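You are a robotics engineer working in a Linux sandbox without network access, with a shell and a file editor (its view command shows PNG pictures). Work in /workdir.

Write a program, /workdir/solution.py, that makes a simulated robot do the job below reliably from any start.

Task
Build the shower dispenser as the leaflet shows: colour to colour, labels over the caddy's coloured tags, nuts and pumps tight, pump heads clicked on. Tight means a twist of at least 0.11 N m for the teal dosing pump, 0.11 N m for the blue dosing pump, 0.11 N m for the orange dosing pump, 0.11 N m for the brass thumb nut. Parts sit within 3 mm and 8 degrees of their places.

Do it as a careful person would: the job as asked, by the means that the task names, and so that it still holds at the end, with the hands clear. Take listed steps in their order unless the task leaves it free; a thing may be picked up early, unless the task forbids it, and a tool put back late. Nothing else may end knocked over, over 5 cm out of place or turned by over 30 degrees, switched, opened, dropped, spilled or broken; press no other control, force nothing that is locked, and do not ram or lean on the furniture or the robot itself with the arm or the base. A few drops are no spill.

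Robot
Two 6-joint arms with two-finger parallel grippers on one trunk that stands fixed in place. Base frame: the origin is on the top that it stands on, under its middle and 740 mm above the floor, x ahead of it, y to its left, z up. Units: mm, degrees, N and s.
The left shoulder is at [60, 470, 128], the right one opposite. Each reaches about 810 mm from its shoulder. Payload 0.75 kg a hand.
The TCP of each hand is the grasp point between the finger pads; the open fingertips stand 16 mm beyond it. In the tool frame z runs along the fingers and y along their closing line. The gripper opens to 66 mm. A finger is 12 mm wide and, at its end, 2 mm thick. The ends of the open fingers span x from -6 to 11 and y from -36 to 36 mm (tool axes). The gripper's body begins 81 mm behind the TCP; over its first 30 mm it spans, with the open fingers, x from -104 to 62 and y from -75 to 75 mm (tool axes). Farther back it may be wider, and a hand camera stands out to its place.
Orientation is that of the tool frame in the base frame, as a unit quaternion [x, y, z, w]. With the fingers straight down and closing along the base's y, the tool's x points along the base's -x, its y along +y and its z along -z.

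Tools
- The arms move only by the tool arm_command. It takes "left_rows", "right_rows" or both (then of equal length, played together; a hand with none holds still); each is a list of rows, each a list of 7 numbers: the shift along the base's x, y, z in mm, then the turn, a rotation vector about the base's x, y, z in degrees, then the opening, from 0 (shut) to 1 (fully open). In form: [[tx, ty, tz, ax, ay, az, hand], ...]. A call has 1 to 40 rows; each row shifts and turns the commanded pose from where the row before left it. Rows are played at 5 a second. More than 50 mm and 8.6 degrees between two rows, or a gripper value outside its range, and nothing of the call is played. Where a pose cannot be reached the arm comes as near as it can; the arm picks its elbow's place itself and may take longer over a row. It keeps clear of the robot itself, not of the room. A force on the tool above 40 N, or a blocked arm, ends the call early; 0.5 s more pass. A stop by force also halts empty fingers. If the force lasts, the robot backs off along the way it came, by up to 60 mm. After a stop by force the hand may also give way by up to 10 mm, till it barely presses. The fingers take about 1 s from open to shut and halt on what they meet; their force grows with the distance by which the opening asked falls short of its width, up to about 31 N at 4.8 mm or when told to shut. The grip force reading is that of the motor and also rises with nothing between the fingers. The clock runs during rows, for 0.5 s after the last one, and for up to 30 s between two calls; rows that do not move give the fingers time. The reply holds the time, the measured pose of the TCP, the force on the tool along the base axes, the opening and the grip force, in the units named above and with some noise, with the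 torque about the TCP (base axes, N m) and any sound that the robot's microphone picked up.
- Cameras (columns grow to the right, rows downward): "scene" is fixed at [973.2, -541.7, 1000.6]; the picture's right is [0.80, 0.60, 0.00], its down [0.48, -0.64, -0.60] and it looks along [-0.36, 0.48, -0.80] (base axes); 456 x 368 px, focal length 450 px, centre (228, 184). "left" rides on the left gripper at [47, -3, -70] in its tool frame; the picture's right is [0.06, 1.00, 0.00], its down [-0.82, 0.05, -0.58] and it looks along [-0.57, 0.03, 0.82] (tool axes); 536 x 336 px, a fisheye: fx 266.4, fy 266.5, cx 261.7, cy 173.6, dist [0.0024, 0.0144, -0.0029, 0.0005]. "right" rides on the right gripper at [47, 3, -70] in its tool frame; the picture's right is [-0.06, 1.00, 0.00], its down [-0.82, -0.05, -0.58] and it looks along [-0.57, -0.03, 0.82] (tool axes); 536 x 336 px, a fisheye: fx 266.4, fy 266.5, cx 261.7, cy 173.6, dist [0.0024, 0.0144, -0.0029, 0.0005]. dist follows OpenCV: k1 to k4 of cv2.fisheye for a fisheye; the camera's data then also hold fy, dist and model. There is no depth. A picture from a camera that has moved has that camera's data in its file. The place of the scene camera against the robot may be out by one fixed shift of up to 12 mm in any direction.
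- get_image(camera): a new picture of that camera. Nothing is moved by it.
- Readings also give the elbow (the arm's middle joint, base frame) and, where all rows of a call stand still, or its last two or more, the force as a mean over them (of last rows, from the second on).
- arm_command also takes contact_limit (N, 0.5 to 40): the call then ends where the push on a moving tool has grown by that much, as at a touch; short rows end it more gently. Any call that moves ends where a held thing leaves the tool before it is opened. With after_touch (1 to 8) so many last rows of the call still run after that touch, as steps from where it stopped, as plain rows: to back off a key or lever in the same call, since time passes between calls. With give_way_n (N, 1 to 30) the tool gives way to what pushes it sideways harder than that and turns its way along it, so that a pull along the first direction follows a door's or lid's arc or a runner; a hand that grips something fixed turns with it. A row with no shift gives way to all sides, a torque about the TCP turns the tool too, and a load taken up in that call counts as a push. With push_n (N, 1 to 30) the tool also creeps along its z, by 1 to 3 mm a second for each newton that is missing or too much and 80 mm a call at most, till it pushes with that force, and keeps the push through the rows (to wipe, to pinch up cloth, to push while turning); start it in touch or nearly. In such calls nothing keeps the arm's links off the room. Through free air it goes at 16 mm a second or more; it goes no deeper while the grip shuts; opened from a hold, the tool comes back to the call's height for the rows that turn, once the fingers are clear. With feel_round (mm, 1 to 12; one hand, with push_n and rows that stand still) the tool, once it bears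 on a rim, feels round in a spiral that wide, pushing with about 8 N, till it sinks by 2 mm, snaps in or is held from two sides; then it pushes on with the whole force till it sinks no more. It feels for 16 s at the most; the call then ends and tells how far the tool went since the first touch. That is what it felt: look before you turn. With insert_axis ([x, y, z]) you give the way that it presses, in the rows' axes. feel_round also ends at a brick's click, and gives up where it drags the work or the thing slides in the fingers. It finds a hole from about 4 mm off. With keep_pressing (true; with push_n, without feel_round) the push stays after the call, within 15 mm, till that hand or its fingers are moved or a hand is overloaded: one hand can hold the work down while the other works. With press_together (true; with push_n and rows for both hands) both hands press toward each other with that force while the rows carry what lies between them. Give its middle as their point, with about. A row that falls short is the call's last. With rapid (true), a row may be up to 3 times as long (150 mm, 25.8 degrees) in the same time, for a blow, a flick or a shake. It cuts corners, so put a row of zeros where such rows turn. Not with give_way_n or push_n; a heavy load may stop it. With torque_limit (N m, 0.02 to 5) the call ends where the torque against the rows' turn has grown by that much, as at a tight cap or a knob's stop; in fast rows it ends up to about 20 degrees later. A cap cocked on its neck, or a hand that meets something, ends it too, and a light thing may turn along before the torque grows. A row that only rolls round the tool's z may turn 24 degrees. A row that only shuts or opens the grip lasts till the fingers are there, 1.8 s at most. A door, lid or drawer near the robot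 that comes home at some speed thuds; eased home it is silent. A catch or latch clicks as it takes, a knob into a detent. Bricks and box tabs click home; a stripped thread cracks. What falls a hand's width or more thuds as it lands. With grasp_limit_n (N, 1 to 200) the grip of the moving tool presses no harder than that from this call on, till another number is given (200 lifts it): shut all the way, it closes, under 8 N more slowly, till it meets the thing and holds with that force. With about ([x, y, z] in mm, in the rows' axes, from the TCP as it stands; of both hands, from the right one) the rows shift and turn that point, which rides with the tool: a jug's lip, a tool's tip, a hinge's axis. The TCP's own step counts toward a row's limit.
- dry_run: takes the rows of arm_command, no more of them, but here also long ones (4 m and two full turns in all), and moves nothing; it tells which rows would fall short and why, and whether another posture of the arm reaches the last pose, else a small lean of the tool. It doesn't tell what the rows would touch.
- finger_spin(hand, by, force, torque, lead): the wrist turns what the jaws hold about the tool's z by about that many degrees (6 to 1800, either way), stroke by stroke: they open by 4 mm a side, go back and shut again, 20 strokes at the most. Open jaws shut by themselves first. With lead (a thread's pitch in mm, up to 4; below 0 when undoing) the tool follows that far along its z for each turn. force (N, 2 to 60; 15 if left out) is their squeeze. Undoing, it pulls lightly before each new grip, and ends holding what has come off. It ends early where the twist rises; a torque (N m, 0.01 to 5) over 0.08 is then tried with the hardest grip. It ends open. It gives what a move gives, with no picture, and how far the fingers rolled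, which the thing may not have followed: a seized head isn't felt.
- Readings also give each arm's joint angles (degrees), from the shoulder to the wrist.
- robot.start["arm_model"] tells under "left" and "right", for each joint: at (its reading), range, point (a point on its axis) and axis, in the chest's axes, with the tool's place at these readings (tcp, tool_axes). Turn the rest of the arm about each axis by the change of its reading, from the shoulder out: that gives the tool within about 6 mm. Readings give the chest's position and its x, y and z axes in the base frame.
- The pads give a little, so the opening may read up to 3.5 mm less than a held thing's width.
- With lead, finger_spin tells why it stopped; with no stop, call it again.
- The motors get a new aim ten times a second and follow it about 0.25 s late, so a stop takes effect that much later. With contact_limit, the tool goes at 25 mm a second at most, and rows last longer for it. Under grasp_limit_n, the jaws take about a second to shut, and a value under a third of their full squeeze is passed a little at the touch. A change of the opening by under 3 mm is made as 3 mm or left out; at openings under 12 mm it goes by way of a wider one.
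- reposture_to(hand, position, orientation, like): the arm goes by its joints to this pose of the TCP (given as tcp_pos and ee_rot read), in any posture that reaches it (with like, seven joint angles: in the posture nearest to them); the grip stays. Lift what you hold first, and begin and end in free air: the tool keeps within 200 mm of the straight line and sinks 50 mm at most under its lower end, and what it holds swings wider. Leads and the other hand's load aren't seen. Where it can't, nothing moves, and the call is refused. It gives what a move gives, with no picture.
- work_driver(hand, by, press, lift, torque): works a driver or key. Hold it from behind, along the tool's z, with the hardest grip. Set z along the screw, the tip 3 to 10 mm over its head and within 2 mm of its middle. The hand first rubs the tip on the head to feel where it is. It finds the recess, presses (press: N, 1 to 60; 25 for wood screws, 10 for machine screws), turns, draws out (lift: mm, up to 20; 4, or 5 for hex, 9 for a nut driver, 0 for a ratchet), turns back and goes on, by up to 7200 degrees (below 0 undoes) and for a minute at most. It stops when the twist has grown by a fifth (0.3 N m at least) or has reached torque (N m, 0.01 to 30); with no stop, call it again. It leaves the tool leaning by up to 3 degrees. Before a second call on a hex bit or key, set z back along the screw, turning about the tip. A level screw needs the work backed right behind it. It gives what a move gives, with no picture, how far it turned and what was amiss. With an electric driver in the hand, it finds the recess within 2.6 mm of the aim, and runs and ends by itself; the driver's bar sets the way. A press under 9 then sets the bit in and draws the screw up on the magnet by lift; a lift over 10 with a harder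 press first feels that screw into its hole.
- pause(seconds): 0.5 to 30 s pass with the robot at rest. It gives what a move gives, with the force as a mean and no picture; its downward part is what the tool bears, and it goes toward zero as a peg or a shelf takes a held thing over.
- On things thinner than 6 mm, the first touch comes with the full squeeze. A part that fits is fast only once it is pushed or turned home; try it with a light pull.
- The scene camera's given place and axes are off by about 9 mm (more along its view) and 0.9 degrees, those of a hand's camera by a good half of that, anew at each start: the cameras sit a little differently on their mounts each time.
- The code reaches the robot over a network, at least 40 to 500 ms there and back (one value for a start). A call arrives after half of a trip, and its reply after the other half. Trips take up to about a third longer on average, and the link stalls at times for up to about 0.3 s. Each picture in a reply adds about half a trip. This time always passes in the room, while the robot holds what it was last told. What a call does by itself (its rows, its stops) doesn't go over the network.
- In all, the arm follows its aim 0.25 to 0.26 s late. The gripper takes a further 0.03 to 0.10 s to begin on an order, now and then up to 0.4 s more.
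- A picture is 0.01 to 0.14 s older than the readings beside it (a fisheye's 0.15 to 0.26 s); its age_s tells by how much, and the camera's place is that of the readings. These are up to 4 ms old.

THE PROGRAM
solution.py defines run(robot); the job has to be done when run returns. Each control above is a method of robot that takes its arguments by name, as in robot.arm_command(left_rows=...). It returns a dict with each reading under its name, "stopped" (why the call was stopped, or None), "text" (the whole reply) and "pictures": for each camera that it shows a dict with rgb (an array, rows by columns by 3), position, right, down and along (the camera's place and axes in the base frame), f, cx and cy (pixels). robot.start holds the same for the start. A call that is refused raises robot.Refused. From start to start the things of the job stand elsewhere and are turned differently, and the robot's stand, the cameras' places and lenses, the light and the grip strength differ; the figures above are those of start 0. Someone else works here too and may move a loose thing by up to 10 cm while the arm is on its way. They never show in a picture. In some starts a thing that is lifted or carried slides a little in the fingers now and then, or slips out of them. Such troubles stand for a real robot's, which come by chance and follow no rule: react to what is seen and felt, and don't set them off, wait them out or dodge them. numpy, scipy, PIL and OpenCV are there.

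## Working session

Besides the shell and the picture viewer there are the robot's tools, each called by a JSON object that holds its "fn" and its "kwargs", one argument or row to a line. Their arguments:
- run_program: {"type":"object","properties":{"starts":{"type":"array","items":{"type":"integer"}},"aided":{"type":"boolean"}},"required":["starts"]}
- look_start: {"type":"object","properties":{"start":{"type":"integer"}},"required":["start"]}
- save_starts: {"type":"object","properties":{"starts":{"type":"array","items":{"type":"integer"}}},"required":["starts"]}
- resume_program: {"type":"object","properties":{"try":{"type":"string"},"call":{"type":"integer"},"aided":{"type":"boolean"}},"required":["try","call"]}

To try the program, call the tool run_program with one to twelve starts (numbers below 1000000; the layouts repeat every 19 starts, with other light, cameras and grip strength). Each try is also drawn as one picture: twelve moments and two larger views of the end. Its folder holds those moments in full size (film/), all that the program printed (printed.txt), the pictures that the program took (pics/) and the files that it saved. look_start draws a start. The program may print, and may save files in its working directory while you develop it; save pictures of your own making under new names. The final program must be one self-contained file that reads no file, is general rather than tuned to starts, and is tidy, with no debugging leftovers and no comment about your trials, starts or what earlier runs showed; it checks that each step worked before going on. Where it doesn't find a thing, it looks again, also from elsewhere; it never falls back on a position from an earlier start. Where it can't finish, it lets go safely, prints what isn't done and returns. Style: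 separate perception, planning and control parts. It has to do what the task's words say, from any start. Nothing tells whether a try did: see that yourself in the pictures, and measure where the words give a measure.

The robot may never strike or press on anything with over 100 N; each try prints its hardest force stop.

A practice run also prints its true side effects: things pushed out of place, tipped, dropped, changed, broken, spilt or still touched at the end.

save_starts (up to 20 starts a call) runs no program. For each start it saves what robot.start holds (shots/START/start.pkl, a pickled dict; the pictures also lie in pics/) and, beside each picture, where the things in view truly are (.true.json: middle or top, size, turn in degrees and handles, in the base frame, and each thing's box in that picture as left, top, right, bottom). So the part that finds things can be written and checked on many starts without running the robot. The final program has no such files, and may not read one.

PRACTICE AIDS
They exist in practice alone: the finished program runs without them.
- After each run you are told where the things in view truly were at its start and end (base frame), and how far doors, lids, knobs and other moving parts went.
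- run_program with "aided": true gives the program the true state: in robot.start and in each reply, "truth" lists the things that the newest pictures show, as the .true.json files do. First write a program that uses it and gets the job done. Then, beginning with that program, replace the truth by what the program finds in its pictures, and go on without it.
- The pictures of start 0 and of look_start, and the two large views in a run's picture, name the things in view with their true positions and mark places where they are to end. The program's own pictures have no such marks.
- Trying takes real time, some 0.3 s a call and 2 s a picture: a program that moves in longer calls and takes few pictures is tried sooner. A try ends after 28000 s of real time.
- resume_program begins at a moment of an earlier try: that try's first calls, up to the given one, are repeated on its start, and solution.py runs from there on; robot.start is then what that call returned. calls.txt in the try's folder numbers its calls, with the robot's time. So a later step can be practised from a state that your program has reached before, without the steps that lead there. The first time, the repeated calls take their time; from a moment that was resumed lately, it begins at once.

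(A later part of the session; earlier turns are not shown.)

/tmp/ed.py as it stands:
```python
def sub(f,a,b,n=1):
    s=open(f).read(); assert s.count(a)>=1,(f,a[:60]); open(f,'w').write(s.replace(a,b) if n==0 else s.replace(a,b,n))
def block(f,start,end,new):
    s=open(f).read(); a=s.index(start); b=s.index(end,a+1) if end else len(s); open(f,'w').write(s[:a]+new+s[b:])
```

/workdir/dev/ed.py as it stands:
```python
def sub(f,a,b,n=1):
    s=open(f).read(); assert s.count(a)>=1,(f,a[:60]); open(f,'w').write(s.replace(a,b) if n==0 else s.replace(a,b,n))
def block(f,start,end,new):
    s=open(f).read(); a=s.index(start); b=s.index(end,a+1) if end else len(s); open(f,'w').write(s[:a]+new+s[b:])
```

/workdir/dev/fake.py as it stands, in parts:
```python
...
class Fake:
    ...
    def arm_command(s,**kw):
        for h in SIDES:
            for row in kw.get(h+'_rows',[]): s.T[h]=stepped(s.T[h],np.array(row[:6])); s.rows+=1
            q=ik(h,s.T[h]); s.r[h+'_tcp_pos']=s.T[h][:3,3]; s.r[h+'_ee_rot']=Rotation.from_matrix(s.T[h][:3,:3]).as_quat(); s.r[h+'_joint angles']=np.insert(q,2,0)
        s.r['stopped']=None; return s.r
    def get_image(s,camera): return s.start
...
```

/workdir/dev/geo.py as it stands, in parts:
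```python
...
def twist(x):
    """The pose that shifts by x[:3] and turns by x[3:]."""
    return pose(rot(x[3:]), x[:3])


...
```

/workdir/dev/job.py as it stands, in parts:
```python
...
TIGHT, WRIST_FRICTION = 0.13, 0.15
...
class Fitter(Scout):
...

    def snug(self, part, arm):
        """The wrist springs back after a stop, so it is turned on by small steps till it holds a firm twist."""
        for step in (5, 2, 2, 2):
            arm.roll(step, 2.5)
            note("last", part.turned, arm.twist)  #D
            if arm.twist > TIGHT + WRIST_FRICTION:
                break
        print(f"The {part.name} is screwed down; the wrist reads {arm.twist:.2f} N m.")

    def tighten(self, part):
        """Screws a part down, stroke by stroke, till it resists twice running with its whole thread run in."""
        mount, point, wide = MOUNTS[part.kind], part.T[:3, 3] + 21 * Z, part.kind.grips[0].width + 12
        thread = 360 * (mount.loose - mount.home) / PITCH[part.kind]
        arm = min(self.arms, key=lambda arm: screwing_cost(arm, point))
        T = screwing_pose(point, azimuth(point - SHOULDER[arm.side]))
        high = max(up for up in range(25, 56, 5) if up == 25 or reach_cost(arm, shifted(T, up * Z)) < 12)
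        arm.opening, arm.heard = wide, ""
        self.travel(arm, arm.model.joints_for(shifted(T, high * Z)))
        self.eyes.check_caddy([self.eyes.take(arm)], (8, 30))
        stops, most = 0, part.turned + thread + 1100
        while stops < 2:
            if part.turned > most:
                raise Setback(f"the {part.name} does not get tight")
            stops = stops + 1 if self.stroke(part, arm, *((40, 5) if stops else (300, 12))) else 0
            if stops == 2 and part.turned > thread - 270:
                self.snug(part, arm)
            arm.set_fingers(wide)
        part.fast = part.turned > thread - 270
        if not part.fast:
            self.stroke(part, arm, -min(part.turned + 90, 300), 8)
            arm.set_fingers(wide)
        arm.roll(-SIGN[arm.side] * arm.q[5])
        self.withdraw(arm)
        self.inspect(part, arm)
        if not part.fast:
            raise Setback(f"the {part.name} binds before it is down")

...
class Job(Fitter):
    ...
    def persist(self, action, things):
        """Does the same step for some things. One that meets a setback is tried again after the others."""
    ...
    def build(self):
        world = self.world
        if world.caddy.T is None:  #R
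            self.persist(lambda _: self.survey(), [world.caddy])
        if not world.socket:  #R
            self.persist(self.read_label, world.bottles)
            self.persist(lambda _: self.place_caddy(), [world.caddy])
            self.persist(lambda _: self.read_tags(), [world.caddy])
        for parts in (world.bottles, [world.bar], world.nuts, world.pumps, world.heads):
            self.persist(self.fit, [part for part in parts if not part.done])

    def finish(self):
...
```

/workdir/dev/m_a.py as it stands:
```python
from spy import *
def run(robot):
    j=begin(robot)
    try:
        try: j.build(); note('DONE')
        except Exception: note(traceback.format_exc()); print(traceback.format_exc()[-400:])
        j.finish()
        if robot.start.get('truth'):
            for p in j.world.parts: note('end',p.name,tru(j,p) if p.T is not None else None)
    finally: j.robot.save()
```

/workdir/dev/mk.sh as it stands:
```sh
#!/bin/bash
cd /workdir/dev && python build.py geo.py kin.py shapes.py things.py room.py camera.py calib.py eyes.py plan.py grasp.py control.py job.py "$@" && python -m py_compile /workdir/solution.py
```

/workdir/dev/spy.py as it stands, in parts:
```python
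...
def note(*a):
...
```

{"fn": "run_program", "kwargs": {
  "starts": [1001,1002,1003,1004]
}}

```text
start 1001: the program ran to its end; ended at 1437 s after 693 calls; force stops 0; side effects: none; picture: runs/037_start1001/film.png
truly, at the start (base frame, mm): dispenser caddy middle [466.0, -15.0, 64.0], turned 96.0 degrees; teal pump bottle middle [574.0, -321.0, 65.0], turned 77.0 degrees; blue pump bottle middle [493.0, -323.0, 65.0], turned 76.0 degrees; orange pump bottle middle [414.0, -285.0, 65.0], turned 77.0 degrees; locking bar middle [479.0, -423.0, 19.0], turned 167.0 degrees; teal dosing pump middle [505.0, 449.0, 15.0], turned -88.0 degrees; teal pump head middle [536.0, 257.0, 13.0], turned 96.0 degrees; blue dosing pump middle [666.0, 218.0, 15.0], turned 126.0 degrees; blue pump head middle [516.0, 307.0, 13.0], turned -122.0 degrees; orange dosing pump middle [342.0, 380.0, 15.0], turned 86.0 degrees; orange pump head middle [524.0, 388.0, 13.0], turned 97.0 degrees; brass thumb nut middle [603.0, 290.0, 12.0], turned 96.0 degrees; brass thumb nut middle [596.0, 369.0, 12.0], turned 96.0 degrees; dispenser leaflet middle [186.0, -43.0, 133.0], turned 82.0 degrees; pump parts tray middle [525.0, 322.0, 49.0], turned 96.0 degrees; pump bottle tray middle [495.0, -354.0, 8.0], turned 77.0 degrees
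truly, at the end (base frame, mm): dispenser caddy middle [352.0, 39.0, 64.0], turned 80.0 degrees; teal pump bottle middle [341.0, -26.0, 70.0], turned 79.0 degrees; blue pump bottle middle [352.0, 39.0, 70.0], turned 79.0 degrees; orange pump bottle middle [363.0, 104.0, 70.0], turned 80.0 degrees; locking bar middle [352.0, 38.0, 113.0], turned -100.0 degrees; teal dosing pump middle [341.0, -26.0, 93.0], turned 49.0 degrees; teal pump head middle [351.0, -28.0, 156.0], turned 80.0 degrees; blue dosing pump middle [352.0, 39.0, 93.0], turned 50.0 degrees; blue pump head middle [362.0, 37.0, 156.0], turned 80.0 degrees; orange dosing pump middle [363.0, 104.0, 93.0], turned 83.0 degrees; orange pump head middle [373.0, 102.0, 156.0], turned 81.0 degrees; brass thumb nut middle [331.0, -77.0, 124.0], turned 39.0 degrees; brass thumb nut middle [373.0, 155.0, 124.0], turned -173.0 degrees; pump bottle tray middle [495.0, -354.0, 8.0], turned 77.0 degrees; pump parts tray middle [525.0, 322.0, 49.0], turned 96.0 degrees
The first nut is screwed down; the wrist reads 0.33 N m.
The second nut is screwed down; the wrist reads 0.32 N m.
The teal pump is screwed down; the wrist reads 0.46 N m.
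The blue pump is screwed down; the wrist reads 0.30 N m.
The orange pump is screwed down; the wrist reads 0.30 N m.
The dispenser is built.

start 1002: the program ran to its end; ended at 1747 s after 706 calls; force stops 0; side effects: none; picture: runs/037_start1002/film.png
truly, at the start (base frame, mm): dispenser caddy middle [457.0, -40.0, 64.0], turned 89.0 degrees; teal pump bottle middle [591.0, -278.0, 65.0], turned 98.0 degrees; blue pump bottle middle [510.0, -290.0, 65.0], turned 98.0 degrees; orange pump bottle middle [429.0, -301.0, 65.0], turned 98.0 degrees; locking bar middle [539.0, -407.0, 19.0], turned -172.0 degrees; teal dosing pump middle [421.0, 134.0, 15.0], turned 172.0 degrees; teal pump head middle [514.0, 245.0, 13.0], turned 88.0 degrees; blue dosing pump middle [340.0, 228.0, 19.0], turned 178.0 degrees; blue pump head middle [516.0, 311.0, 13.0], turned 88.0 degrees; orange dosing pump middle [339.0, 141.0, 15.0], turned -38.0 degrees; orange pump head middle [518.0, 377.0, 13.0], turned 88.0 degrees; brass thumb nut middle [585.0, 269.0, 12.0], turned 88.0 degrees; brass thumb nut middle [587.0, 349.0, 12.0], turned 88.0 degrees; dispenser leaflet middle [173.0, 0.0, 133.0], turned 88.0 degrees; pump parts tray middle [511.0, 311.0, 49.0], turned 88.0 degrees; pump bottle tray middle [529.0, -338.0, 8.0], turned 98.0 degrees
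truly, at the end (base frame, mm): dispenser caddy middle [325.0, 41.0, 64.0], turned 85.0 degrees; teal pump bottle middle [319.0, -25.0, 70.0], turned 85.0 degrees; blue pump bottle middle [325.0, 42.0, 70.0], turned 85.0 degrees; orange pump bottle middle [331.0, 107.0, 70.0], turned 85.0 degrees; locking bar middle [325.0, 41.0, 113.0], turned -95.0 degrees; teal dosing pump middle [319.0, -25.0, 93.0], turned -125.0 degrees; teal pump head middle [330.0, -26.0, 156.0], turned 84.0 degrees; blue dosing pump middle [325.0, 42.0, 93.0], turned 41.0 degrees; blue pump head middle [335.0, 41.0, 156.0], turned 84.0 degrees; orange dosing pump middle [331.0, 107.0, 93.0], turned 24.0 degrees; orange pump head middle [341.0, 106.0, 156.0], turned 83.0 degrees; brass thumb nut middle [335.0, 159.0, 124.0], turned -177.0 degrees; brass thumb nut middle [315.0, -76.0, 124.0], turned 23.0 degrees; pump parts tray middle [511.0, 311.0, 49.0], turned 88.0 degrees; pump bottle tray middle [529.0, -338.0, 8.0], turned 98.0 degrees
The first nut is screwed down; the wrist reads 0.38 N m.
The second nut is screwed down; the wrist reads 0.23 N m.
The teal pump is screwed down; the wrist reads 0.58 N m.
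The blue pump is screwed down; the wrist reads 0.37 N m.
The orange pump is screwed down; the wrist reads 0.51 N m.
The dispenser is built.

start 1003: the program ran to its end; ended at 1395 s after 636 calls; force stops 0; side effects: none; picture: runs/037_start1003/film.png
truly, at the start (base frame, mm): dispenser caddy middle [462.0, 9.0, 64.0], turned 96.0 degrees; teal pump bottle middle [603.0, -302.0, 65.0], turned 92.0 degrees; blue pump bottle middle [521.0, -305.0, 65.0], turned 92.0 degrees; orange pump bottle middle [439.0, -307.0, 65.0], turned 92.0 degrees; locking bar middle [537.0, -424.0, 19.0], turned -178.0 degrees; teal dosing pump middle [458.0, 434.0, 15.0], turned -99.0 degrees; teal pump head middle [517.0, 251.0, 13.0], turned 92.0 degrees; blue dosing pump middle [373.0, 342.0, 15.0], turned 24.0 degrees; blue pump head middle [514.0, 317.0, 13.0], turned 92.0 degrees; orange dosing pump middle [677.0, 321.0, 15.0], turned 171.0 degrees; orange pump head middle [526.0, 398.0, 13.0], turned -67.0 degrees; brass thumb nut middle [586.0, 280.0, 12.0], turned 92.0 degrees; brass thumb nut middle [583.0, 360.0, 12.0], turned 92.0 degrees; dispenser leaflet middle [189.0, 14.0, 133.0], turned 95.0 degrees; pump parts tray middle [509.0, 317.0, 49.0], turned 92.0 degrees; pump bottle tray middle [534.0, -354.0, 8.0], turned 92.0 degrees
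truly, at the end (base frame, mm): dispenser caddy middle [348.0, 34.0, 64.0], turned 84.0 degrees; teal pump bottle middle [341.0, -32.0, 70.0], turned 84.0 degrees; blue pump bottle middle [348.0, 34.0, 70.0], turned 83.0 degrees; orange pump bottle middle [354.0, 100.0, 70.0], turned 83.0 degrees; locking bar middle [348.0, 35.0, 113.0], turned 85.0 degrees; teal dosing pump middle [341.0, -32.0, 93.0], turned 55.0 degrees; teal pump head middle [351.0, -32.0, 156.0], turned 85.0 degrees; blue dosing pump middle [348.0, 34.0, 93.0], turned 40.0 degrees; blue pump head middle [358.0, 33.0, 156.0], turned 84.0 degrees; orange dosing pump middle [354.0, 100.0, 93.0], turned 99.0 degrees; orange pump head middle [365.0, 99.0, 156.0], turned 84.0 degrees; brass thumb nut middle [336.0, -84.0, 124.0], turned -68.0 degrees; brass thumb nut middle [360.0, 151.0, 124.0], turned 137.0 degrees; pump parts tray middle [518.0, 306.0, 49.0], turned 92.0 degrees; pump bottle tray middle [534.0, -354.0, 8.0], turned 92.0 degrees
The first nut is screwed down; the wrist reads 0.28 N m.
The second nut is screwed down; the wrist reads 0.40 N m.
The teal pump is screwed down; the wrist reads 0.52 N m.
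The blue pump is screwed down; the wrist reads 0.48 N m.
The orange pump is screwed down; the wrist reads 0.65 N m.
The dispenser is built.

start 1004: the program ran to its end; ended at 1597 s after 754 calls; force stops 0; side effects: none; picture: runs/037_start1004/film.png
truly, at the start (base frame, mm): dispenser caddy middle [459.0, -40.0, 64.0], turned 102.0 degrees; teal pump bottle middle [583.0, -309.0, 65.0], turned 83.0 degrees; blue pump bottle middle [502.0, -299.0, 65.0], turned 83.0 degrees; orange pump bottle middle [421.0, -290.0, 65.0], turned 83.0 degrees; locking bar middle [500.0, -420.0, 19.0], turned 173.0 degrees; teal dosing pump middle [601.0, 461.0, 15.0], turned 9.0 degrees; teal pump head middle [502.0, 264.0, 13.0], turned 94.0 degrees; blue dosing pump middle [435.0, 173.0, 15.0], turned -90.0 degrees; blue pump head middle [497.0, 330.0, 13.0], turned 94.0 degrees; orange dosing pump middle [578.0, 216.0, 15.0], turned -41.0 degrees; orange pump head middle [444.0, 420.0, 13.0], turned 142.0 degrees; brass thumb nut middle [570.0, 295.0, 12.0], turned 94.0 degrees; brass thumb nut middle [564.0, 375.0, 12.0], turned 94.0 degrees; dispenser leaflet middle [184.0, 52.0, 133.0], turned 88.0 degrees; pump parts tray middle [492.0, 330.0, 49.0], turned 94.0 degrees; pump bottle tray middle [508.0, -350.0, 8.0], turned 83.0 degrees
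truly, at the end (base frame, mm): dispenser caddy middle [334.0, 38.0, 64.0], turned 85.0 degrees; teal pump bottle middle [327.0, -28.0, 70.0], turned 85.0 degrees; blue pump bottle middle [334.0, 37.0, 70.0], turned 85.0 degrees; orange pump bottle middle [339.0, 104.0, 70.0], turned 84.0 degrees; locking bar middle [333.0, 37.0, 113.0], turned 85.0 degrees; teal dosing pump middle [327.0, -28.0, 93.0], turned 55.0 degrees; teal pump head middle [337.0, -29.0, 156.0], turned 84.0 degrees; blue dosing pump middle [334.0, 37.0, 93.0], turned 108.0 degrees; blue pump head middle [344.0, 36.0, 156.0], turned 85.0 degrees; orange dosing pump middle [339.0, 104.0, 93.0], turned 70.0 degrees; orange pump head middle [350.0, 103.0, 156.0], turned 84.0 degrees; brass thumb nut middle [323.0, -80.0, 124.0], turned 22.0 degrees; brass thumb nut middle [344.0, 156.0, 124.0], turned 162.0 degrees; pump parts tray middle [492.0, 330.0, 49.0], turned 94.0 degrees; pump bottle tray middle [508.0, -350.0, 8.0], turned 83.0 degrees
The first nut is screwed down; the wrist reads 0.40 N m.
The second nut is screwed down; the wrist reads 0.15 N m.
The teal pump is screwed down; the wrist reads 0.69 N m.
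The blue pump is screwed down; the wrist reads 0.37 N m.
The orange pump is screwed down; the wrist reads 0.59 N m.
The dispenser is built.
```

```bash
cd /workdir/runs/037_start1004; ls; ls pics | tr '\n' ' ' | cut -c1-1500; python - <<'E'
L=[l.split() for l in open('calls.txt') if l[0].isdigit()]
t0=0;s=''
for l in L[225:400]:
    t=float(l[1]); s+=(f'\n{l[0]} {t:.0f} IMG ' if l[3]=='get_image' else f'{t-t0:.1f} '); t0=t
print(s)
E
```

```text
calls.txt
film
film.png
pics
printed.txt
solution.py
000_left.json 000_left.png 000_right.json 000_right.png 000_scene.json 000_scene.png 004_scene.json 004_scene.png 006_left.json 006_left.png 009_left.json 009_left.png 012_left.json 012_left.png 014_left.json 014_left.png 018_left.json 018_left.png 021_left.json 021_left.png 023_left.json 023_left.png 026_left.json 026_left.png 030_left.json 030_left.png 033_left.json 033_left.png 035_left.json 035_left.png 039_right.json 039_right.png 042_right.json 042_right.png 045_right.json 045_right.png 047_right.json 047_right.png 051_right.json 051_right.png 053_right.json 053_right.png 056_right.json 056_right.png 058_right.json 058_right.png 062_left.json 062_left.png 068_left.json 068_left.png 071_left.json 071_left.png 076_left.json 076_left.png 080_right.json 080_right.png 094_right.json 094_right.png 098_left.json 098_left.png 102_right.json 102_right.png 107_right.json 107_right.png 110_right.json 110_right.png 112_right.json 112_right.png 126_right.json 126_right.png 128_right.json 128_right.png 133_right.json 133_right.png 135_right.json 135_right.png 138_right.json 138_right.png 143_right.json 143_right.png 145_right.json 145_right.png 148_right.json 148_right.png 159_right.json 159_right.png 163_right.json 163_right.png 165_right.json 165_right.png 169_right.json 169_right.png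 173_left.json 173_left.png 177_right.json 177_right.png 182_right.json 182_right.png 184_right.json 184_right.png 186_right.json 186_right.png 194_right.json 194_right.png 196_right.json 196_right.png
520.2 
227 521 IMG 4.8 3.7 
230 530 IMG 2.8 
232 533 IMG 3.0 1.6 1.7 1.3 5.8 1.7 3.9 
240 552 IMG 1.4 1.3 7.6 1.3 4.0 
246 568 IMG 1.4 1.3 7.4 1.3 3.8 
252 584 IMG 1.4 1.2 1.3 5.8 1.3 3.9 
259 599 IMG 1.4 1.4 1.4 5.9 1.2 4.2 
266 615 IMG 1.7 1.7 1.2 1.5 7.9 1.7 4.0 
274 635 IMG 1.4 8.8 1.3 4.0 
279 651 IMG 2.0 1.2 3.1 1.3 1.1 
285 660 IMG 1.4 1.3 1.3 1.3 1.4 2.3 
292 669 IMG 5.0 4.7 
295 679 IMG 2.0 2.3 1.3 1.4 1.9 
301 688 IMG 4.0 
303 693 IMG 2.4 
305 695 IMG 2.5 1.9 1.2 1.3 1.2 1.3 1.3 1.2 1.9 
315 710 IMG 1.7 1.3 2.3 
319 715 IMG 2.4 
321 718 IMG 2.8 
323 721 IMG 3.0 1.2 1.3 6.4 1.3 3.9 
330 739 IMG 1.8 1.3 1.4 7.1 1.2 4.1 
337 756 IMG 1.4 1.4 7.5 1.3 3.8 
343 772 IMG 1.4 1.2 1.7 1.4 8.7 1.2 3.9 
351 792 IMG 1.4 1.2 1.3 5.8 1.3 4.1 
358 807 IMG 1.8 1.3 5.8 1.3 4.0 
364 822 IMG 1.8 1.4 7.5 1.3 3.8 
370 838 IMG 1.4 1.4 2.3 1.3 1.0 
376 846 IMG 1.4 1.4 1.1 1.4 1.1 1.0 1.1 1.3 1.4 2.3 
387 860 IMG 9.3 
389 869 IMG 2.0 2.8 1.2 1.3 1.3 1.2 1.4 1.4 1.9 
399 884 IMG 2.0 
```

```bash
cd /workdir; cp solution.py dev/old/final_037.py; cat > solution.py <<'E'
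import numpy as np, math
from scipy.spatial.transform import Rotation
def run(robot):
    r=robot.start
    side=min(('left','right'),key=lambda s:r[s+'_tcp_pos'][2])
    S={'r':r,'open':0.0}
    def show(tag):
        r=S['r']; z=Rotation.from_quat(r[side+'_ee_rot']).as_matrix()[:,2]
        T=robot.get_image(camera='scene')['truth']
        c=[t for t in T if 'caddy' in t['name']][0]
        N=[t for t in T if 'nut' in t['name'] and np.linalg.norm(np.array(t['centre'][:2])-r[side+'_tcp_pos'][:2])<40]
        if not N: N=[t for t in robot.get_image(camera=side)['truth'] if 'nut' in t['name'] and np.linalg.norm(np.array(t['centre'][:2])-r[side+'_tcp_pos'][:2])<40]
        print(tag,'q',r[side+'_joint angles'][6],'tw %.2f'%(-z@r[side+'_wrist_torque']),'w',r[side+'_gripper_width'],r[side+'_finger_force'],r[side+'_tcp_pos'],bool(r.get('stopped')),'caddy',c['centre'],c['yaw'],'nut',N and (N[0]['centre'],N[0]['yaw']),[l for l in r['text'].splitlines() if 'heard' in l])
    def roll(a,pace,**o):
        z=Rotation.from_quat(S['r'][side+'_ee_rot']).as_matrix()[:,2]; n=math.ceil(abs(a)/pace)
        S['r']=robot.arm_command(**{side+'_rows':[[0,0,0,*(z*a/n).tolist(),S['open']]]*n+[[0]*6+[S['open']]]},**o); show(f'roll {a}')
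    show(side)
    roll(40,5,torque_limit=0.13)
    for a in (5,2,2,2,2,2,2,2,-2,-2,-2,-2,-2,-2,-2): roll(a,2.5)
E
```

```text
(no output)
```

{"fn": "resume_program", "kwargs": {
  "try": "037_start1004",
  "call": 378,
  "aided": true
}}

```text
start 1004: the program ran to its end; ended at 870 s after 33 calls; force stops 0; side effects: caddy nut1 is still touched; picture: runs/038_start1004/film.png
truly, at the start (base frame, mm): dispenser caddy middle [459.0, -40.0, 64.0], turned 102.0 degrees; teal pump bottle middle [583.0, -309.0, 65.0], turned 83.0 degrees; blue pump bottle middle [502.0, -299.0, 65.0], turned 83.0 degrees; orange pump bottle middle [421.0, -290.0, 65.0], turned 83.0 degrees; locking bar middle [500.0, -420.0, 19.0], turned 173.0 degrees; teal dosing pump middle [601.0, 461.0, 15.0], turned 9.0 degrees; teal pump head middle [502.0, 264.0, 13.0], turned 94.0 degrees; blue dosing pump middle [435.0, 173.0, 15.0], turned -90.0 degrees; blue pump head middle [497.0, 330.0, 13.0], turned 94.0 degrees; orange dosing pump middle [578.0, 216.0, 15.0], turned -41.0 degrees; orange pump head middle [444.0, 420.0, 13.0], turned 142.0 degrees; brass thumb nut middle [570.0, 295.0, 12.0], turned 94.0 degrees; brass thumb nut middle [564.0, 375.0, 12.0], turned 94.0 degrees; dispenser leaflet middle [184.0, 52.0, 133.0], turned 88.0 degrees; pump parts tray middle [492.0, 330.0, 49.0], turned 94.0 degrees; pump bottle tray middle [508.0, -350.0, 8.0], turned 83.0 degrees
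truly, at the end (base frame, mm): dispenser caddy middle [340.0, 36.0, 64.0], turned 89.0 degrees; teal pump bottle middle [339.0, -30.0, 70.0], turned 89.0 degrees; blue pump bottle middle [340.0, 36.0, 70.0], turned 90.0 degrees; orange pump bottle middle [342.0, 102.0, 70.0], turned 89.0 degrees; locking bar middle [340.0, 35.0, 113.0], turned 89.0 degrees; teal dosing pump middle [600.0, 461.0, 16.0], turned 65.0 degrees; teal pump head middle [502.0, 264.0, 13.0], turned 94.0 degrees; blue dosing pump middle [556.0, 63.0, 16.0], turned 30.0 degrees; blue pump head middle [497.0, 330.0, 13.0], turned 94.0 degrees; orange dosing pump middle [578.0, 216.0, 15.0], turned -41.0 degrees; orange pump head middle [444.0, 420.0, 13.0], turned 142.0 degrees; brass thumb nut middle [338.0, -82.0, 124.0], turned 26.0 degrees; brass thumb nut middle [343.0, 154.0, 124.0], turned 176.0 degrees; dispenser leaflet middle [184.0, 52.0, 133.0], turned 88.0 degrees; pump parts tray middle [492.0, 330.0, 49.0], turned 94.0 degrees; pump bottle tray middle [508.0, -350.0, 8.0], turned 83.0 degrees
left q 59.6 tw 0.02 w 25.0 32.2 [347.7, 160.8, 135.5] False caddy [340.0, 36.0, 64.0] 89.0 nut ([343.0, 154.0, 124.0], 165.0) []
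roll 40 q 58.3 tw -0.28 w 25.3 32.2 [348.3, 160.7, 135.4] True caddy [340.0, 36.0, 64.0] 89.0 nut ([343.0, 154.0, 124.0], 165.0) []
roll 5 q 54.8 tw 0.23 w 25.3 32.0 [348.1, 160.7, 135.4] False caddy [340.0, 36.0, 64.0] 89.0 nut ([343.0, 154.0, 124.0], 165.0) []
roll 2 q 52.9 tw 0.30 w 25.0 32.1 [348.1, 160.7, 135.4] False caddy [340.0, 36.0, 64.0] 89.0 nut ([343.0, 154.0, 124.0], 165.0) []
roll 2 q 51.0 tw 0.23 w 25.0 32.0 [348.0, 160.6, 135.4] False caddy [340.0, 36.0, 64.0] 89.0 nut ([343.0, 154.0, 124.0], 165.0) []
roll 2 q 48.4 tw 0.16 w 25.0 32.1 [347.8, 160.6, 135.4] False caddy [340.0, 36.0, 64.0] 89.0 nut ([343.0, 154.0, 124.0], 165.0) []
roll 2 q 46.5 tw 0.25 w 25.0 31.5 [348.0, 160.6, 135.4] False caddy [340.0, 36.0, 64.0] 89.0 nut ([343.0, 154.0, 124.0], 165.0) []
roll 2 q 44.5 tw 0.23 w 25.0 31.9 [348.0, 160.5, 135.4] False caddy [340.0, 36.0, 64.0] 89.0 nut ([343.0, 154.0, 124.0], 165.0) []
roll 2 q 42.4 tw 0.24 w 24.6 32.4 [347.7, 160.6, 135.6] False caddy [340.0, 36.0, 64.0] 89.0 nut ([343.0, 154.0, 124.0], 165.0) []
roll 2 q 40.8 tw 0.34 w 24.6 32.3 [347.7, 160.7, 135.5] False caddy [340.0, 36.0, 64.0] 89.0 nut ([343.0, 154.0, 124.0], 165.0) []
roll -2 q 40.9 tw -0.31 w 24.6 31.5 [347.7, 160.7, 135.5] False caddy [340.0, 36.0, 64.0] 89.0 nut ([343.0, 154.0, 124.0], 165.0) []
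roll -2 q 42.7 tw -0.38 w 24.6 32.4 [347.5, 160.7, 135.5] False caddy [340.0, 36.0, 64.0] 89.0 nut ([343.0, 154.0, 124.0], 165.0) []
roll -2 q 44.8 tw -0.37 w 24.6 32.2 [347.5, 160.7, 135.5] False caddy [340.0, 36.0, 64.0] 89.0 nut ([343.0, 154.0, 124.0], 167.0) []
roll -2 q 47.0 tw -0.30 w 24.6 32.0 [347.5, 160.7, 135.5] False caddy [340.0, 36.0, 64.0] 89.0 nut ([343.0, 154.0, 124.0], 169.0) []
roll -2 q 49.5 tw -0.25 w 24.6 32.4 [347.5, 160.7, 135.5] False caddy [340.0, 36.0, 64.0] 89.0 nut ([343.0, 154.0, 124.0], 172.0) []
roll -2 q 51.5 tw -0.19 w 24.6 32.0 [347.5, 160.7, 135.5] False caddy [340.0, 36.0, 64.0] 89.0 nut ([343.0, 154.0, 124.0], 174.0) []
roll -2 q 53.7 tw -0.17 w 24.6 32.0 [347.5, 160.7, 135.5] False caddy [340.0, 36.0, 64.0] 89.0 nut ([343.0, 154.0, 124.0], 176.0) []
```

```bash
cd /workdir; cp solution.py dev/old/exp_nut.py; cp dev/old/final_037.py solution.py
```

```text
(no output)
```

```bash
cd /workdir/dev; cat > e1.py <<'E'
from ed import *
block('job.py','    def snug(self, part, arm):','    def tighten(','''    def snug(self, part, arm):
        """The wrist springs back after a stop, so it is turned on by small steps till it has given a firm twist."""
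        most = 0.0
        for step in (5, 2, 2, 2, 2):
            arm.roll(step, 2.5)
            note("last", part.turned, arm.twist)  #D
            most = max(most, arm.twist)
            if most > TIGHT + WRIST_FRICTION:
                break
        print(f"The {part.name} is screwed down; the wrist read {most:.2f} N m.")

''')
sub('job.py','''            self.persist(self.fit, [part for part in parts if not part.done])
''','''            parts = [part for part in parts if not part.done]  #D
            self.persist(self.fit, parts)
''')
E
python e1.py; ./mk.sh spy.py m_a.py; cd ../runs; grep -H SETBACK 02[6-9]*/log.txt 03*/log.txt | grep -v start385 | sed 's/.log.txt//' | cut -c1-150 | tail -50
```

```text
029_start40:#736 SETBACK there is no place to set the teal pump head down
029_start40:#745 SETBACK there is no place to set the teal pump head down
029_start40:#754 SETBACK there is no place to set the teal pump head down
029_start40:#763 SETBACK there is no place to set the teal pump head down
029_start40:#772 SETBACK there is no place to set the teal pump head down
029_start40:#781 SETBACK there is no place to set the teal pump head down
029_start40:#790 SETBACK there is no place to set the teal pump head down
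029_start40:#799 SETBACK there is no place to set the teal pump head down
029_start40:#808 SETBACK there is no place to set the teal pump head down
029_start40:#817 SETBACK there is no place to set the teal pump head down
029_start40:#826 SETBACK there is no place to set the teal pump head down
029_start40:#836 SETBACK there is no place to set the teal pump head down
030_start10:#419 SETBACK the teal pump is not where it was
030_start12:#564 SETBACK no clear way for the left arm
030_start12:#566 SETBACK no clear way for the left arm
030_start12:#566 SETBACK no clear way for the left arm
030_start12:#567 SETBACK no clear way for the left arm
030_start13:#759 SETBACK the orange pump head does not click on
030_start13:#790 SETBACK the orange pump head does not click on
030_start13:#820 SETBACK the orange pump head does not click on
030_start13:#850 SETBACK the orange pump head does not click on
030_start13:#879 SETBACK the orange pump head does not click on
030_start15:#199 SETBACK the locking bar is not down
030_start30:#710 SETBACK the teal pump head does not click on
030_start30:#739 SETBACK the teal pump head does not click on
030_start30:#762 SETBACK the teal pump head does not show under the hand
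030_start30:#786 SETBACK the right arm was stopped (stopped in row 3 (right hand): the force on the tool passed its limit at 40 N (the readings are fr
030_start30:#815 SETBACK the teal pump head does not click on
030_start40:#191 SETBACK the right arm was stopped (stopped in row 6 (right hand): the held thing left the tool; the commanded pose is now the measure
030_start9:#69 SETBACK there is no place at which the caddy can be worked on
030_start9:#75 SETBACK there is no place at which the caddy can be worked on
030_start9:#81 SETBACK there is no place at which the caddy can be worked on
030_start9:#87 SETBACK there is no place at which the caddy can be worked on
030_start9:#93 SETBACK there is no place at which the caddy can be worked on
031_start380:#251 SETBACK the caddy does not show past the hand
031_start381:#188 SETBACK the blue bottle does not go on
031_start383:#745 SETBACK the blue pump head sits askew
031_start383:#755 SETBACK the orange pump head is not where it was
031_start383:#820 SETBACK there is no way to take the orange pump head to its place
031_start383:#829 SETBACK there is no way to take the orange pump head to its place
031_start383:#838 SETBACK there is no way to take the orange pump head to its place
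031_start383:#847 SETBACK there is no way to take the orange pump head to its place
031_start388:#385 SETBACK the teal pump is not where it was
031_start389:#189 SETBACK the blue bottle does not go on
031_start389:#339 SETBACK the caddy does not show past the hand
031_start397:#194 SETBACK the locking bar is not down
032_start381:#415 SETBACK the teal pump is not where it was
032_start388:#378 SETBACK the teal pump is not where it was
033_start384:#387 SETBACK the teal pump is not where it was
036_start411:#640 SETBACK the teal pump head sits askew
```

{"fn": "run_program", "kwargs": {
  "starts": [1996,2001,2003,2006],
  "aided": true
}}

```text
start 1996: the program ran to its end; ended at 1820 s after 764 calls; force stops 0; side effects: none; picture: runs/039_start1996/film.png
truly, at the start (base frame, mm): dispenser caddy middle [488.0, 8.0, 64.0], turned 77.0 degrees; teal pump bottle middle [591.0, -323.0, 65.0], turned 73.0 degrees; blue pump bottle middle [513.0, -299.0, 65.0], turned 73.0 degrees; orange pump bottle middle [434.0, -275.0, 65.0], turned 73.0 degrees; locking bar middle [489.0, -418.0, 19.0], turned 163.0 degrees; teal dosing pump middle [311.0, 346.0, 15.0], turned 96.0 degrees; teal pump head middle [515.0, 254.0, 13.0], turned 90.0 degrees; blue dosing pump middle [339.0, 365.0, 15.0], turned -83.0 degrees; blue pump head middle [520.0, 336.0, 13.0], turned -31.0 degrees; orange dosing pump middle [352.0, 194.0, 15.0], turned -20.0 degrees; orange pump head middle [485.0, 421.0, 13.0], turned 150.0 degrees; brass thumb nut middle [585.0, 280.0, 12.0], turned 90.0 degrees; brass thumb nut middle [585.0, 360.0, 12.0], turned 90.0 degrees; dispenser leaflet middle [160.0, 3.0, 133.0], turned 91.0 degrees; pump parts tray middle [510.0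, 320.0, 49.0], turned 90.0 degrees; pump bottle tray middle [509.0, -351.0, 8.0], turned 73.0 degrees
truly, at the end (base frame, mm): dispenser caddy middle [325.0, 37.0, 64.0], turned 77.0 degrees; teal pump bottle middle [310.0, -27.0, 70.0], turned 76.0 degrees; blue pump bottle middle [326.0, 37.0, 70.0], turned 76.0 degrees; orange pump bottle middle [341.0, 101.0, 70.0], turned 76.0 degrees; locking bar middle [326.0, 38.0, 113.0], turned -103.0 degrees; teal dosing pump middle [310.0, -27.0, 93.0], turned 165.0 degrees; teal pump head middle [320.0, -29.0, 156.0], turned 76.0 degrees; blue dosing pump middle [326.0, 37.0, 93.0], turned 43.0 degrees; blue pump head middle [335.0, 35.0, 156.0], turned 76.0 degrees; orange dosing pump middle [341.0, 101.0, 93.0], turned 38.0 degrees; orange pump head middle [351.0, 99.0, 156.0], turned 76.0 degrees; brass thumb nut middle [298.0, -77.0, 124.0], turned 32.0 degrees; brass thumb nut middle [353.0, 152.0, 124.0], turned 167.0 degrees; pump parts tray middle [510.0, 320.0, 49.0], turned 90.0 degrees; pump bottle tray middle [509.0, -351.0, 8.0], turned 73.0 degrees
Setback: the right arm was stopped (stopped in row 6 (right hand): the held thing left the tool; the commanded pose is now the measured one).
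The first nut is screwed down; the wrist read 0.32 N m.
The second nut is screwed down; the wrist read 0.56 N m.
Setback: the teal pump is not where it was.
The blue pump is screwed down; the wrist read 0.34 N m.
The orange pump is screwed down; the wrist read 0.42 N m.
The teal pump is screwed down; the wrist read 0.31 N m.
The dispenser is built.

start 2001: the program ran to its end; ended at 1817 s after 794 calls; force stops 0; side effects: none; picture: runs/039_start2001/film.png
truly, at the start (base frame, mm): dispenser caddy middle [462.0, -5.0, 64.0], turned 104.0 degrees; teal pump bottle middle [565.0, -292.0, 65.0], turned 107.0 degrees; blue pump bottle middle [499.0, -313.0, 65.0], turned 25.0 degrees; orange pump bottle middle [408.0, -339.0, 65.0], turned 107.0 degrees; locking bar middle [533.0, -427.0, 19.0], turned -163.0 degrees; teal dosing pump middle [332.0, 174.0, 15.0], turned 108.0 degrees; teal pump head middle [515.0, 254.0, 13.0], turned 90.0 degrees; blue dosing pump middle [499.0, 475.0, 15.0], turned -174.0 degrees; blue pump head middle [501.0, 314.0, 13.0], turned 143.0 degrees; orange dosing pump middle [459.0, 143.0, 15.0], turned 1.0 degrees; orange pump head middle [536.0, 411.0, 13.0], turned 90.0 degrees; brass thumb nut middle [585.0, 280.0, 12.0], turned 90.0 degrees; brass thumb nut middle [585.0, 360.0, 12.0], turned 90.0 degrees; pump parts tray middle [510.0, 320.0, 49.0], turned 90.0 degrees; pump bottle tray middle [513.0, -360.0, 8.0], turned 107.0 degrees; dispenser leaflet middle [171.0, -22.0, 133.0], turned 87.0 degrees
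truly, at the end (base frame, mm): dispenser caddy middle [338.0, 37.0, 64.0], turned 86.0 degrees; teal pump bottle middle [333.0, -28.0, 70.0], turned 85.0 degrees; blue pump bottle middle [338.0, 38.0, 70.0], turned 86.0 degrees; orange pump bottle middle [343.0, 104.0, 70.0], turned 86.0 degrees; locking bar middle [338.0, 38.0, 113.0], turned 86.0 degrees; teal dosing pump middle [333.0, -28.0, 93.0], turned 53.0 degrees; teal pump head middle [343.0, -29.0, 156.0], turned 86.0 degrees; blue dosing pump middle [338.0, 38.0, 93.0], turned 40.0 degrees; blue pump head middle [348.0, 37.0, 156.0], turned 86.0 degrees; orange dosing pump middle [343.0, 104.0, 93.0], turned -66.0 degrees; orange pump head middle [353.0, 103.0, 156.0], turned 87.0 degrees; brass thumb nut middle [329.0, -80.0, 124.0], turned 61.0 degrees; brass thumb nut middle [347.0, 155.0, 124.0], turned 167.0 degrees; pump parts tray middle [510.0, 316.0, 49.0], turned 90.0 degrees; pump bottle tray middle [513.0, -360.0, 8.0], turned 107.0 degrees
Setback: the orange pump is not where it was.
The first nut is screwed down; the wrist read 0.33 N m.
The second nut is screwed down; the wrist read 0.25 N m.
The teal pump is screwed down; the wrist read 0.61 N m.
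The blue pump is screwed down; the wrist read 0.36 N m.
The orange pump is screwed down; the wrist read 0.32 N m.
The dispenser is built.

start 2003: the program ran to its end; ended at 1796 s after 815 calls; force stops 0; side effects: none; picture: runs/039_start2003/film.png
truly, at the start (base frame, mm): dispenser caddy middle [449.0, -5.0, 64.0], turned 77.0 degrees; teal pump bottle middle [612.0, -295.0, 65.0], turned 82.0 degrees; blue pump bottle middle [531.0, -284.0, 65.0], turned 82.0 degrees; orange pump bottle middle [450.0, -272.0, 65.0], turned 82.0 degrees; locking bar middle [526.0, -404.0, 19.0], turned 172.0 degrees; teal dosing pump middle [684.0, 80.0, 15.0], turned 77.0 degrees; teal pump head middle [530.0, 260.0, 13.0], turned 92.0 degrees; blue dosing pump middle [653.0, 395.0, 19.0], turned -25.0 degrees; blue pump head middle [474.0, 358.0, 13.0], turned -18.0 degrees; orange dosing pump middle [538.0, 449.0, 15.0], turned 44.0 degrees; orange pump head middle [525.0, 392.0, 13.0], turned 92.0 degrees; brass thumb nut middle [598.0, 288.0, 12.0], turned 92.0 degrees; brass thumb nut middle [596.0, 368.0, 12.0], turned 92.0 degrees; pump bottle tray middle [536.0, -335.0, 8.0], turned 82.0 degrees
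truly, at the end (base frame, mm): dispenser caddy middle [357.0, 32.0, 64.0], turned 89.0 degrees; teal pump bottle middle [355.0, -34.0, 70.0], turned 89.0 degrees; blue pump bottle middle [357.0, 32.0, 70.0], turned 88.0 degrees; orange pump bottle middle [358.0, 98.0, 70.0], turned 88.0 degrees; locking bar middle [357.0, 32.0, 113.0], turned 89.0 degrees; teal dosing pump middle [355.0, -34.0, 93.0], turned -45.0 degrees; teal pump head middle [365.0, -34.0, 156.0], turned 89.0 degrees; blue dosing pump middle [357.0, 32.0, 93.0], turned 44.0 degrees; blue pump head middle [367.0, 32.0, 156.0], turned 89.0 degrees; orange dosing pump middle [358.0, 98.0, 93.0], turned 118.0 degrees; orange pump head middle [369.0, 97.0, 156.0], turned 89.0 degrees; brass thumb nut middle [360.0, 150.0, 124.0], turned -174.0 degrees; brass thumb nut middle [354.0, -86.0, 124.0], turned -89.0 degrees; pump parts tray middle [523.0, 325.0, 49.0], turned 92.0 degrees; pump bottle tray middle [536.0, -335.0, 8.0], turned 82.0 degrees
The first nut is screwed down; the wrist read 0.38 N m.
The second nut is screwed down; the wrist read 0.30 N m.
Setback: the teal pump is not where it was.
The blue pump is screwed down; the wrist read 0.39 N m.
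The orange pump is screwed down; the wrist read 0.29 N m.
The teal pump is screwed down; the wrist read 0.29 N m.
The dispenser is built.

start 2006: the program ran to its end; ended at 1495 s after 725 calls; force stops 0; side effects: none; picture: runs/039_start2006/film.png
truly, at the start (base frame, mm): dispenser caddy middle [462.0, -5.0, 64.0], turned 78.0 degrees; teal pump bottle middle [576.0, -303.0, 65.0], turned 90.0 degrees; blue pump bottle middle [494.0, -303.0, 65.0], turned 90.0 degrees; orange pump bottle middle [412.0, -303.0, 65.0], turned 90.0 degrees; locking bar middle [505.0, -423.0, 19.0], turned 180.0 degrees; teal dosing pump middle [403.0, 255.0, 19.0], turned -22.0 degrees; teal pump head middle [515.0, 254.0, 13.0], turned 90.0 degrees; blue dosing pump middle [653.0, 148.0, 15.0], turned 145.0 degrees; blue pump head middle [478.0, 314.0, 13.0], turned -173.0 degrees; orange dosing pump middle [587.0, 417.0, 19.0], turned 52.0 degrees; orange pump head middle [508.0, 402.0, 13.0], turned 39.0 degrees; brass thumb nut middle [585.0, 280.0, 12.0], turned 90.0 degrees; brass thumb nut middle [585.0, 360.0, 12.0], turned 90.0 degrees; pump parts tray middle [510.0, 320.0, 49.0], turned 90.0 degrees; dispenser leaflet middle [182.0, 7.0, 133.0], turned 94.0 degrees; pump bottle tray middle [505.0, -353.0, 8.0], turned 90.0 degrees
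truly, at the end (base frame, mm): dispenser caddy middle [339.0, 29.0, 64.0], turned 84.0 degrees; teal pump bottle middle [332.0, -36.0, 70.0], turned 83.0 degrees; blue pump bottle middle [340.0, 29.0, 70.0], turned 83.0 degrees; orange pump bottle middle [347.0, 95.0, 70.0], turned 83.0 degrees; locking bar middle [339.0, 29.0, 113.0], turned -96.0 degrees; teal dosing pump middle [332.0, -36.0, 93.0], turned -148.0 degrees; teal pump head middle [342.0, -38.0, 156.0], turned 83.0 degrees; blue dosing pump middle [340.0, 29.0, 93.0], turned -98.0 degrees; blue pump head middle [350.0, 28.0, 156.0], turned 84.0 degrees; orange dosing pump middle [347.0, 95.0, 93.0], turned 49.0 degrees; orange pump head middle [357.0, 94.0, 156.0], turned 84.0 degrees; brass thumb nut middle [353.0, 147.0, 124.0], turned 149.0 degrees; brass thumb nut middle [326.0, -88.0, 124.0], turned 39.0 degrees; pump parts tray middle [511.0, 320.0, 49.0], turned 90.0 degrees; pump bottle tray middle [505.0, -353.0, 8.0], turned 90.0 degrees
The first nut is screwed down; the wrist read 0.29 N m.
The second nut is screwed down; the wrist read 0.29 N m.
The teal pump is screwed down; the wrist read 0.49 N m.
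The blue pump is screwed down; the wrist read 0.34 N m.
The orange pump is screwed down; the wrist read 0.41 N m.
The dispenser is built.
```

```bash
cd /workdir/runs; f=039_start1996/log.txt; n=$(grep -n "SETBACK" $f | head -1| cut -d: -f1); sed -n "$((n-8)),$((n+22))p" $f | cut -c1-190; grep -B6 -A3 "#191 SETBACK" 030_start40/log.txt | cut -c1-190
```

```text
#166 below? [1.3] 4 [1.1 0.9] 2.30 || true [65.8 -0.9  9. ] yaw 0 tilt 0 caddy [342.0, 40.0] 82.0
#170 inspect orange bottle 1 True [67.6 0.3 8.2] 0.44 0.42 || true [65.8 -0.9  9. ] yaw 0 tilt 0 caddy [342.0, 40.0] 82.0
#173 label 2.00
#173 CHECKPOINT orange bottle t 447.50 cpu 68
#173 plan locking bar 30 12.88 inf (right 44 [-0.3 0.0 -0.9]) None
#176 seen locking bar right True [-0.4 0.8 1.2 1.4 0.1 0.0] 0.56
#178 arrived [1.6 0.6 -0.6 0.2 -0.4 -0.3]
#180 gripped [1.5 -0.7 -0.5 -0.3 -0.0 -0.0] 43.20 44
#181 SETBACK the right arm was stopped (stopped in row 6 (right hand): the held thing left the tool; the commanded pose is now the measured one)
#193 relocate locking bar False 0.48 [490.1 -421.4 18.7] [-0.0 -0.0 1.0] || true [490.0, -417.0, 19.0] yaw 163.0 tilt 0
#193 plan locking bar 30 12.82 inf (right 44 [-0.3 0.0 -0.9]) None
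#195 seen locking bar right True [-0.6 0.5 1.0 0.1 0.2 0.1] 0.55
#197 arrived [0.7 0.5 0.8 0.0 0.1 -0.2]
#198 gripped [1.3 -0.2 1.2 -0.1 0.0 -0.3] 43.20 44
#200 plan locking bar 1 2.99 inf (right 44.70 [-0.3 -0.0 -0.9]) None
#206 lookout [35.2 -48.6 0.1] True [1.2 -0.8 1.7 -0.0 -0.1 0.3] 0.51
#209 settled 0 [0.4 0.2 0.1 -0.1 -0.1 -0.2] || true [  0.1  -1.  137. ] yaw 179 tilt 0 caddy [342.0, 40.0] 82.0
#211 load True [0.2 0.0 -0.3 -0.0 -2.4 0.1] (0.58 0.41) 43.20
#212 below? [14.3 8.8] 15.50 [1.3 0.6 0.9 0.7] 8.90 || true [  0.1  -1.  122. ] yaw 179 tilt 3 caddy [342.0, 40.0] 82.0
#215 below? [12.6 2.8] 9.50 [1.8 0.2 1.4 0.6] 16.60 || true [  0.1  -1.  119. ] yaw 179 tilt 4 caddy [342.0, 40.0] 82.0
#218 load True [1.9 -0.0 -0.4 -0.5 2.2 0.1] (0.35 0.22 0.41) 43.20
#219 below? [2.3 0.3] 9.50 [-1.6 -2.4 -0.9 -2.5] 5.10 || true [ -0.  -0. 113.] yaw -180 tilt 1 caddy [341.0, 39.0] 82.0
#224 inspect locking bar 1 True [1.0 -0.5 108.4] 0.11 0.40 || true [  1.1  -0.9 110. ] yaw -180 tilt 0 caddy [341.0, 39.0] 82.0
#230 measured locking bar [0.4 -0.7 108.3 0.2 -0.1 0.0] 0.48
#230 CHECKPOINT locking bar t 586.40 cpu 74
#230 plan first nut 126 8.54 inf (left 25.60 [0.2 -0.4 -0.9]) None
#233 seen first nut left True [-0.1 -0.1 -0.2 -0.0 -0.2 0.0] 0.74
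#235 arrived [1.1 -1.1 1.2 -0.1 -0.1 0.3]
#236 gripped [1.7 -1.1 0.9 -0.0 0.1 0.3] 24.90 25.60
#238 plan first nut 1 0.00 inf (left 26.40 [0.3 -0.4 -0.9]) None
#242 lookout [12.5 15.6 -0.0] True [0.0 1.1 -1.1 0.0 0.0 0.1] 0.39
#184 label 2.00
#184 CHECKPOINT orange bottle t 439.80 cpu 65
#184 plan locking bar 26 11.36 inf (right 44 [0.3 -0.0 -0.9]) None
#187 seen locking bar right True [-0.4 0.7 0.6 1.5 0.2 -0.1] 0.41
#189 arrived [-0.2 -0.4 0.6 0.3 -0.0 0.3]
#190 gripped [-0.2 -0.4 0.6 0.3 -0.0 0.3] 43.00 44
#191 SETBACK the right arm was stopped (stopped in row 6 (right hand): the held thing left the tool; the commanded pose is now the measured one)
#203 relocate locking bar False 0.45 [503.5 -412.5 19.9] [0.0 -0.0 1.0] || true [510.0, -409.0, 19.0] yaw 175.0 tilt 0
#203 plan locking bar 23 11.37 inf (right 44 [0.3 -0.0 -0.9]) None
#205 seen locking bar right True [0.2 0.1 -0.3 0.5 0.1 -0.0] 0.44
```

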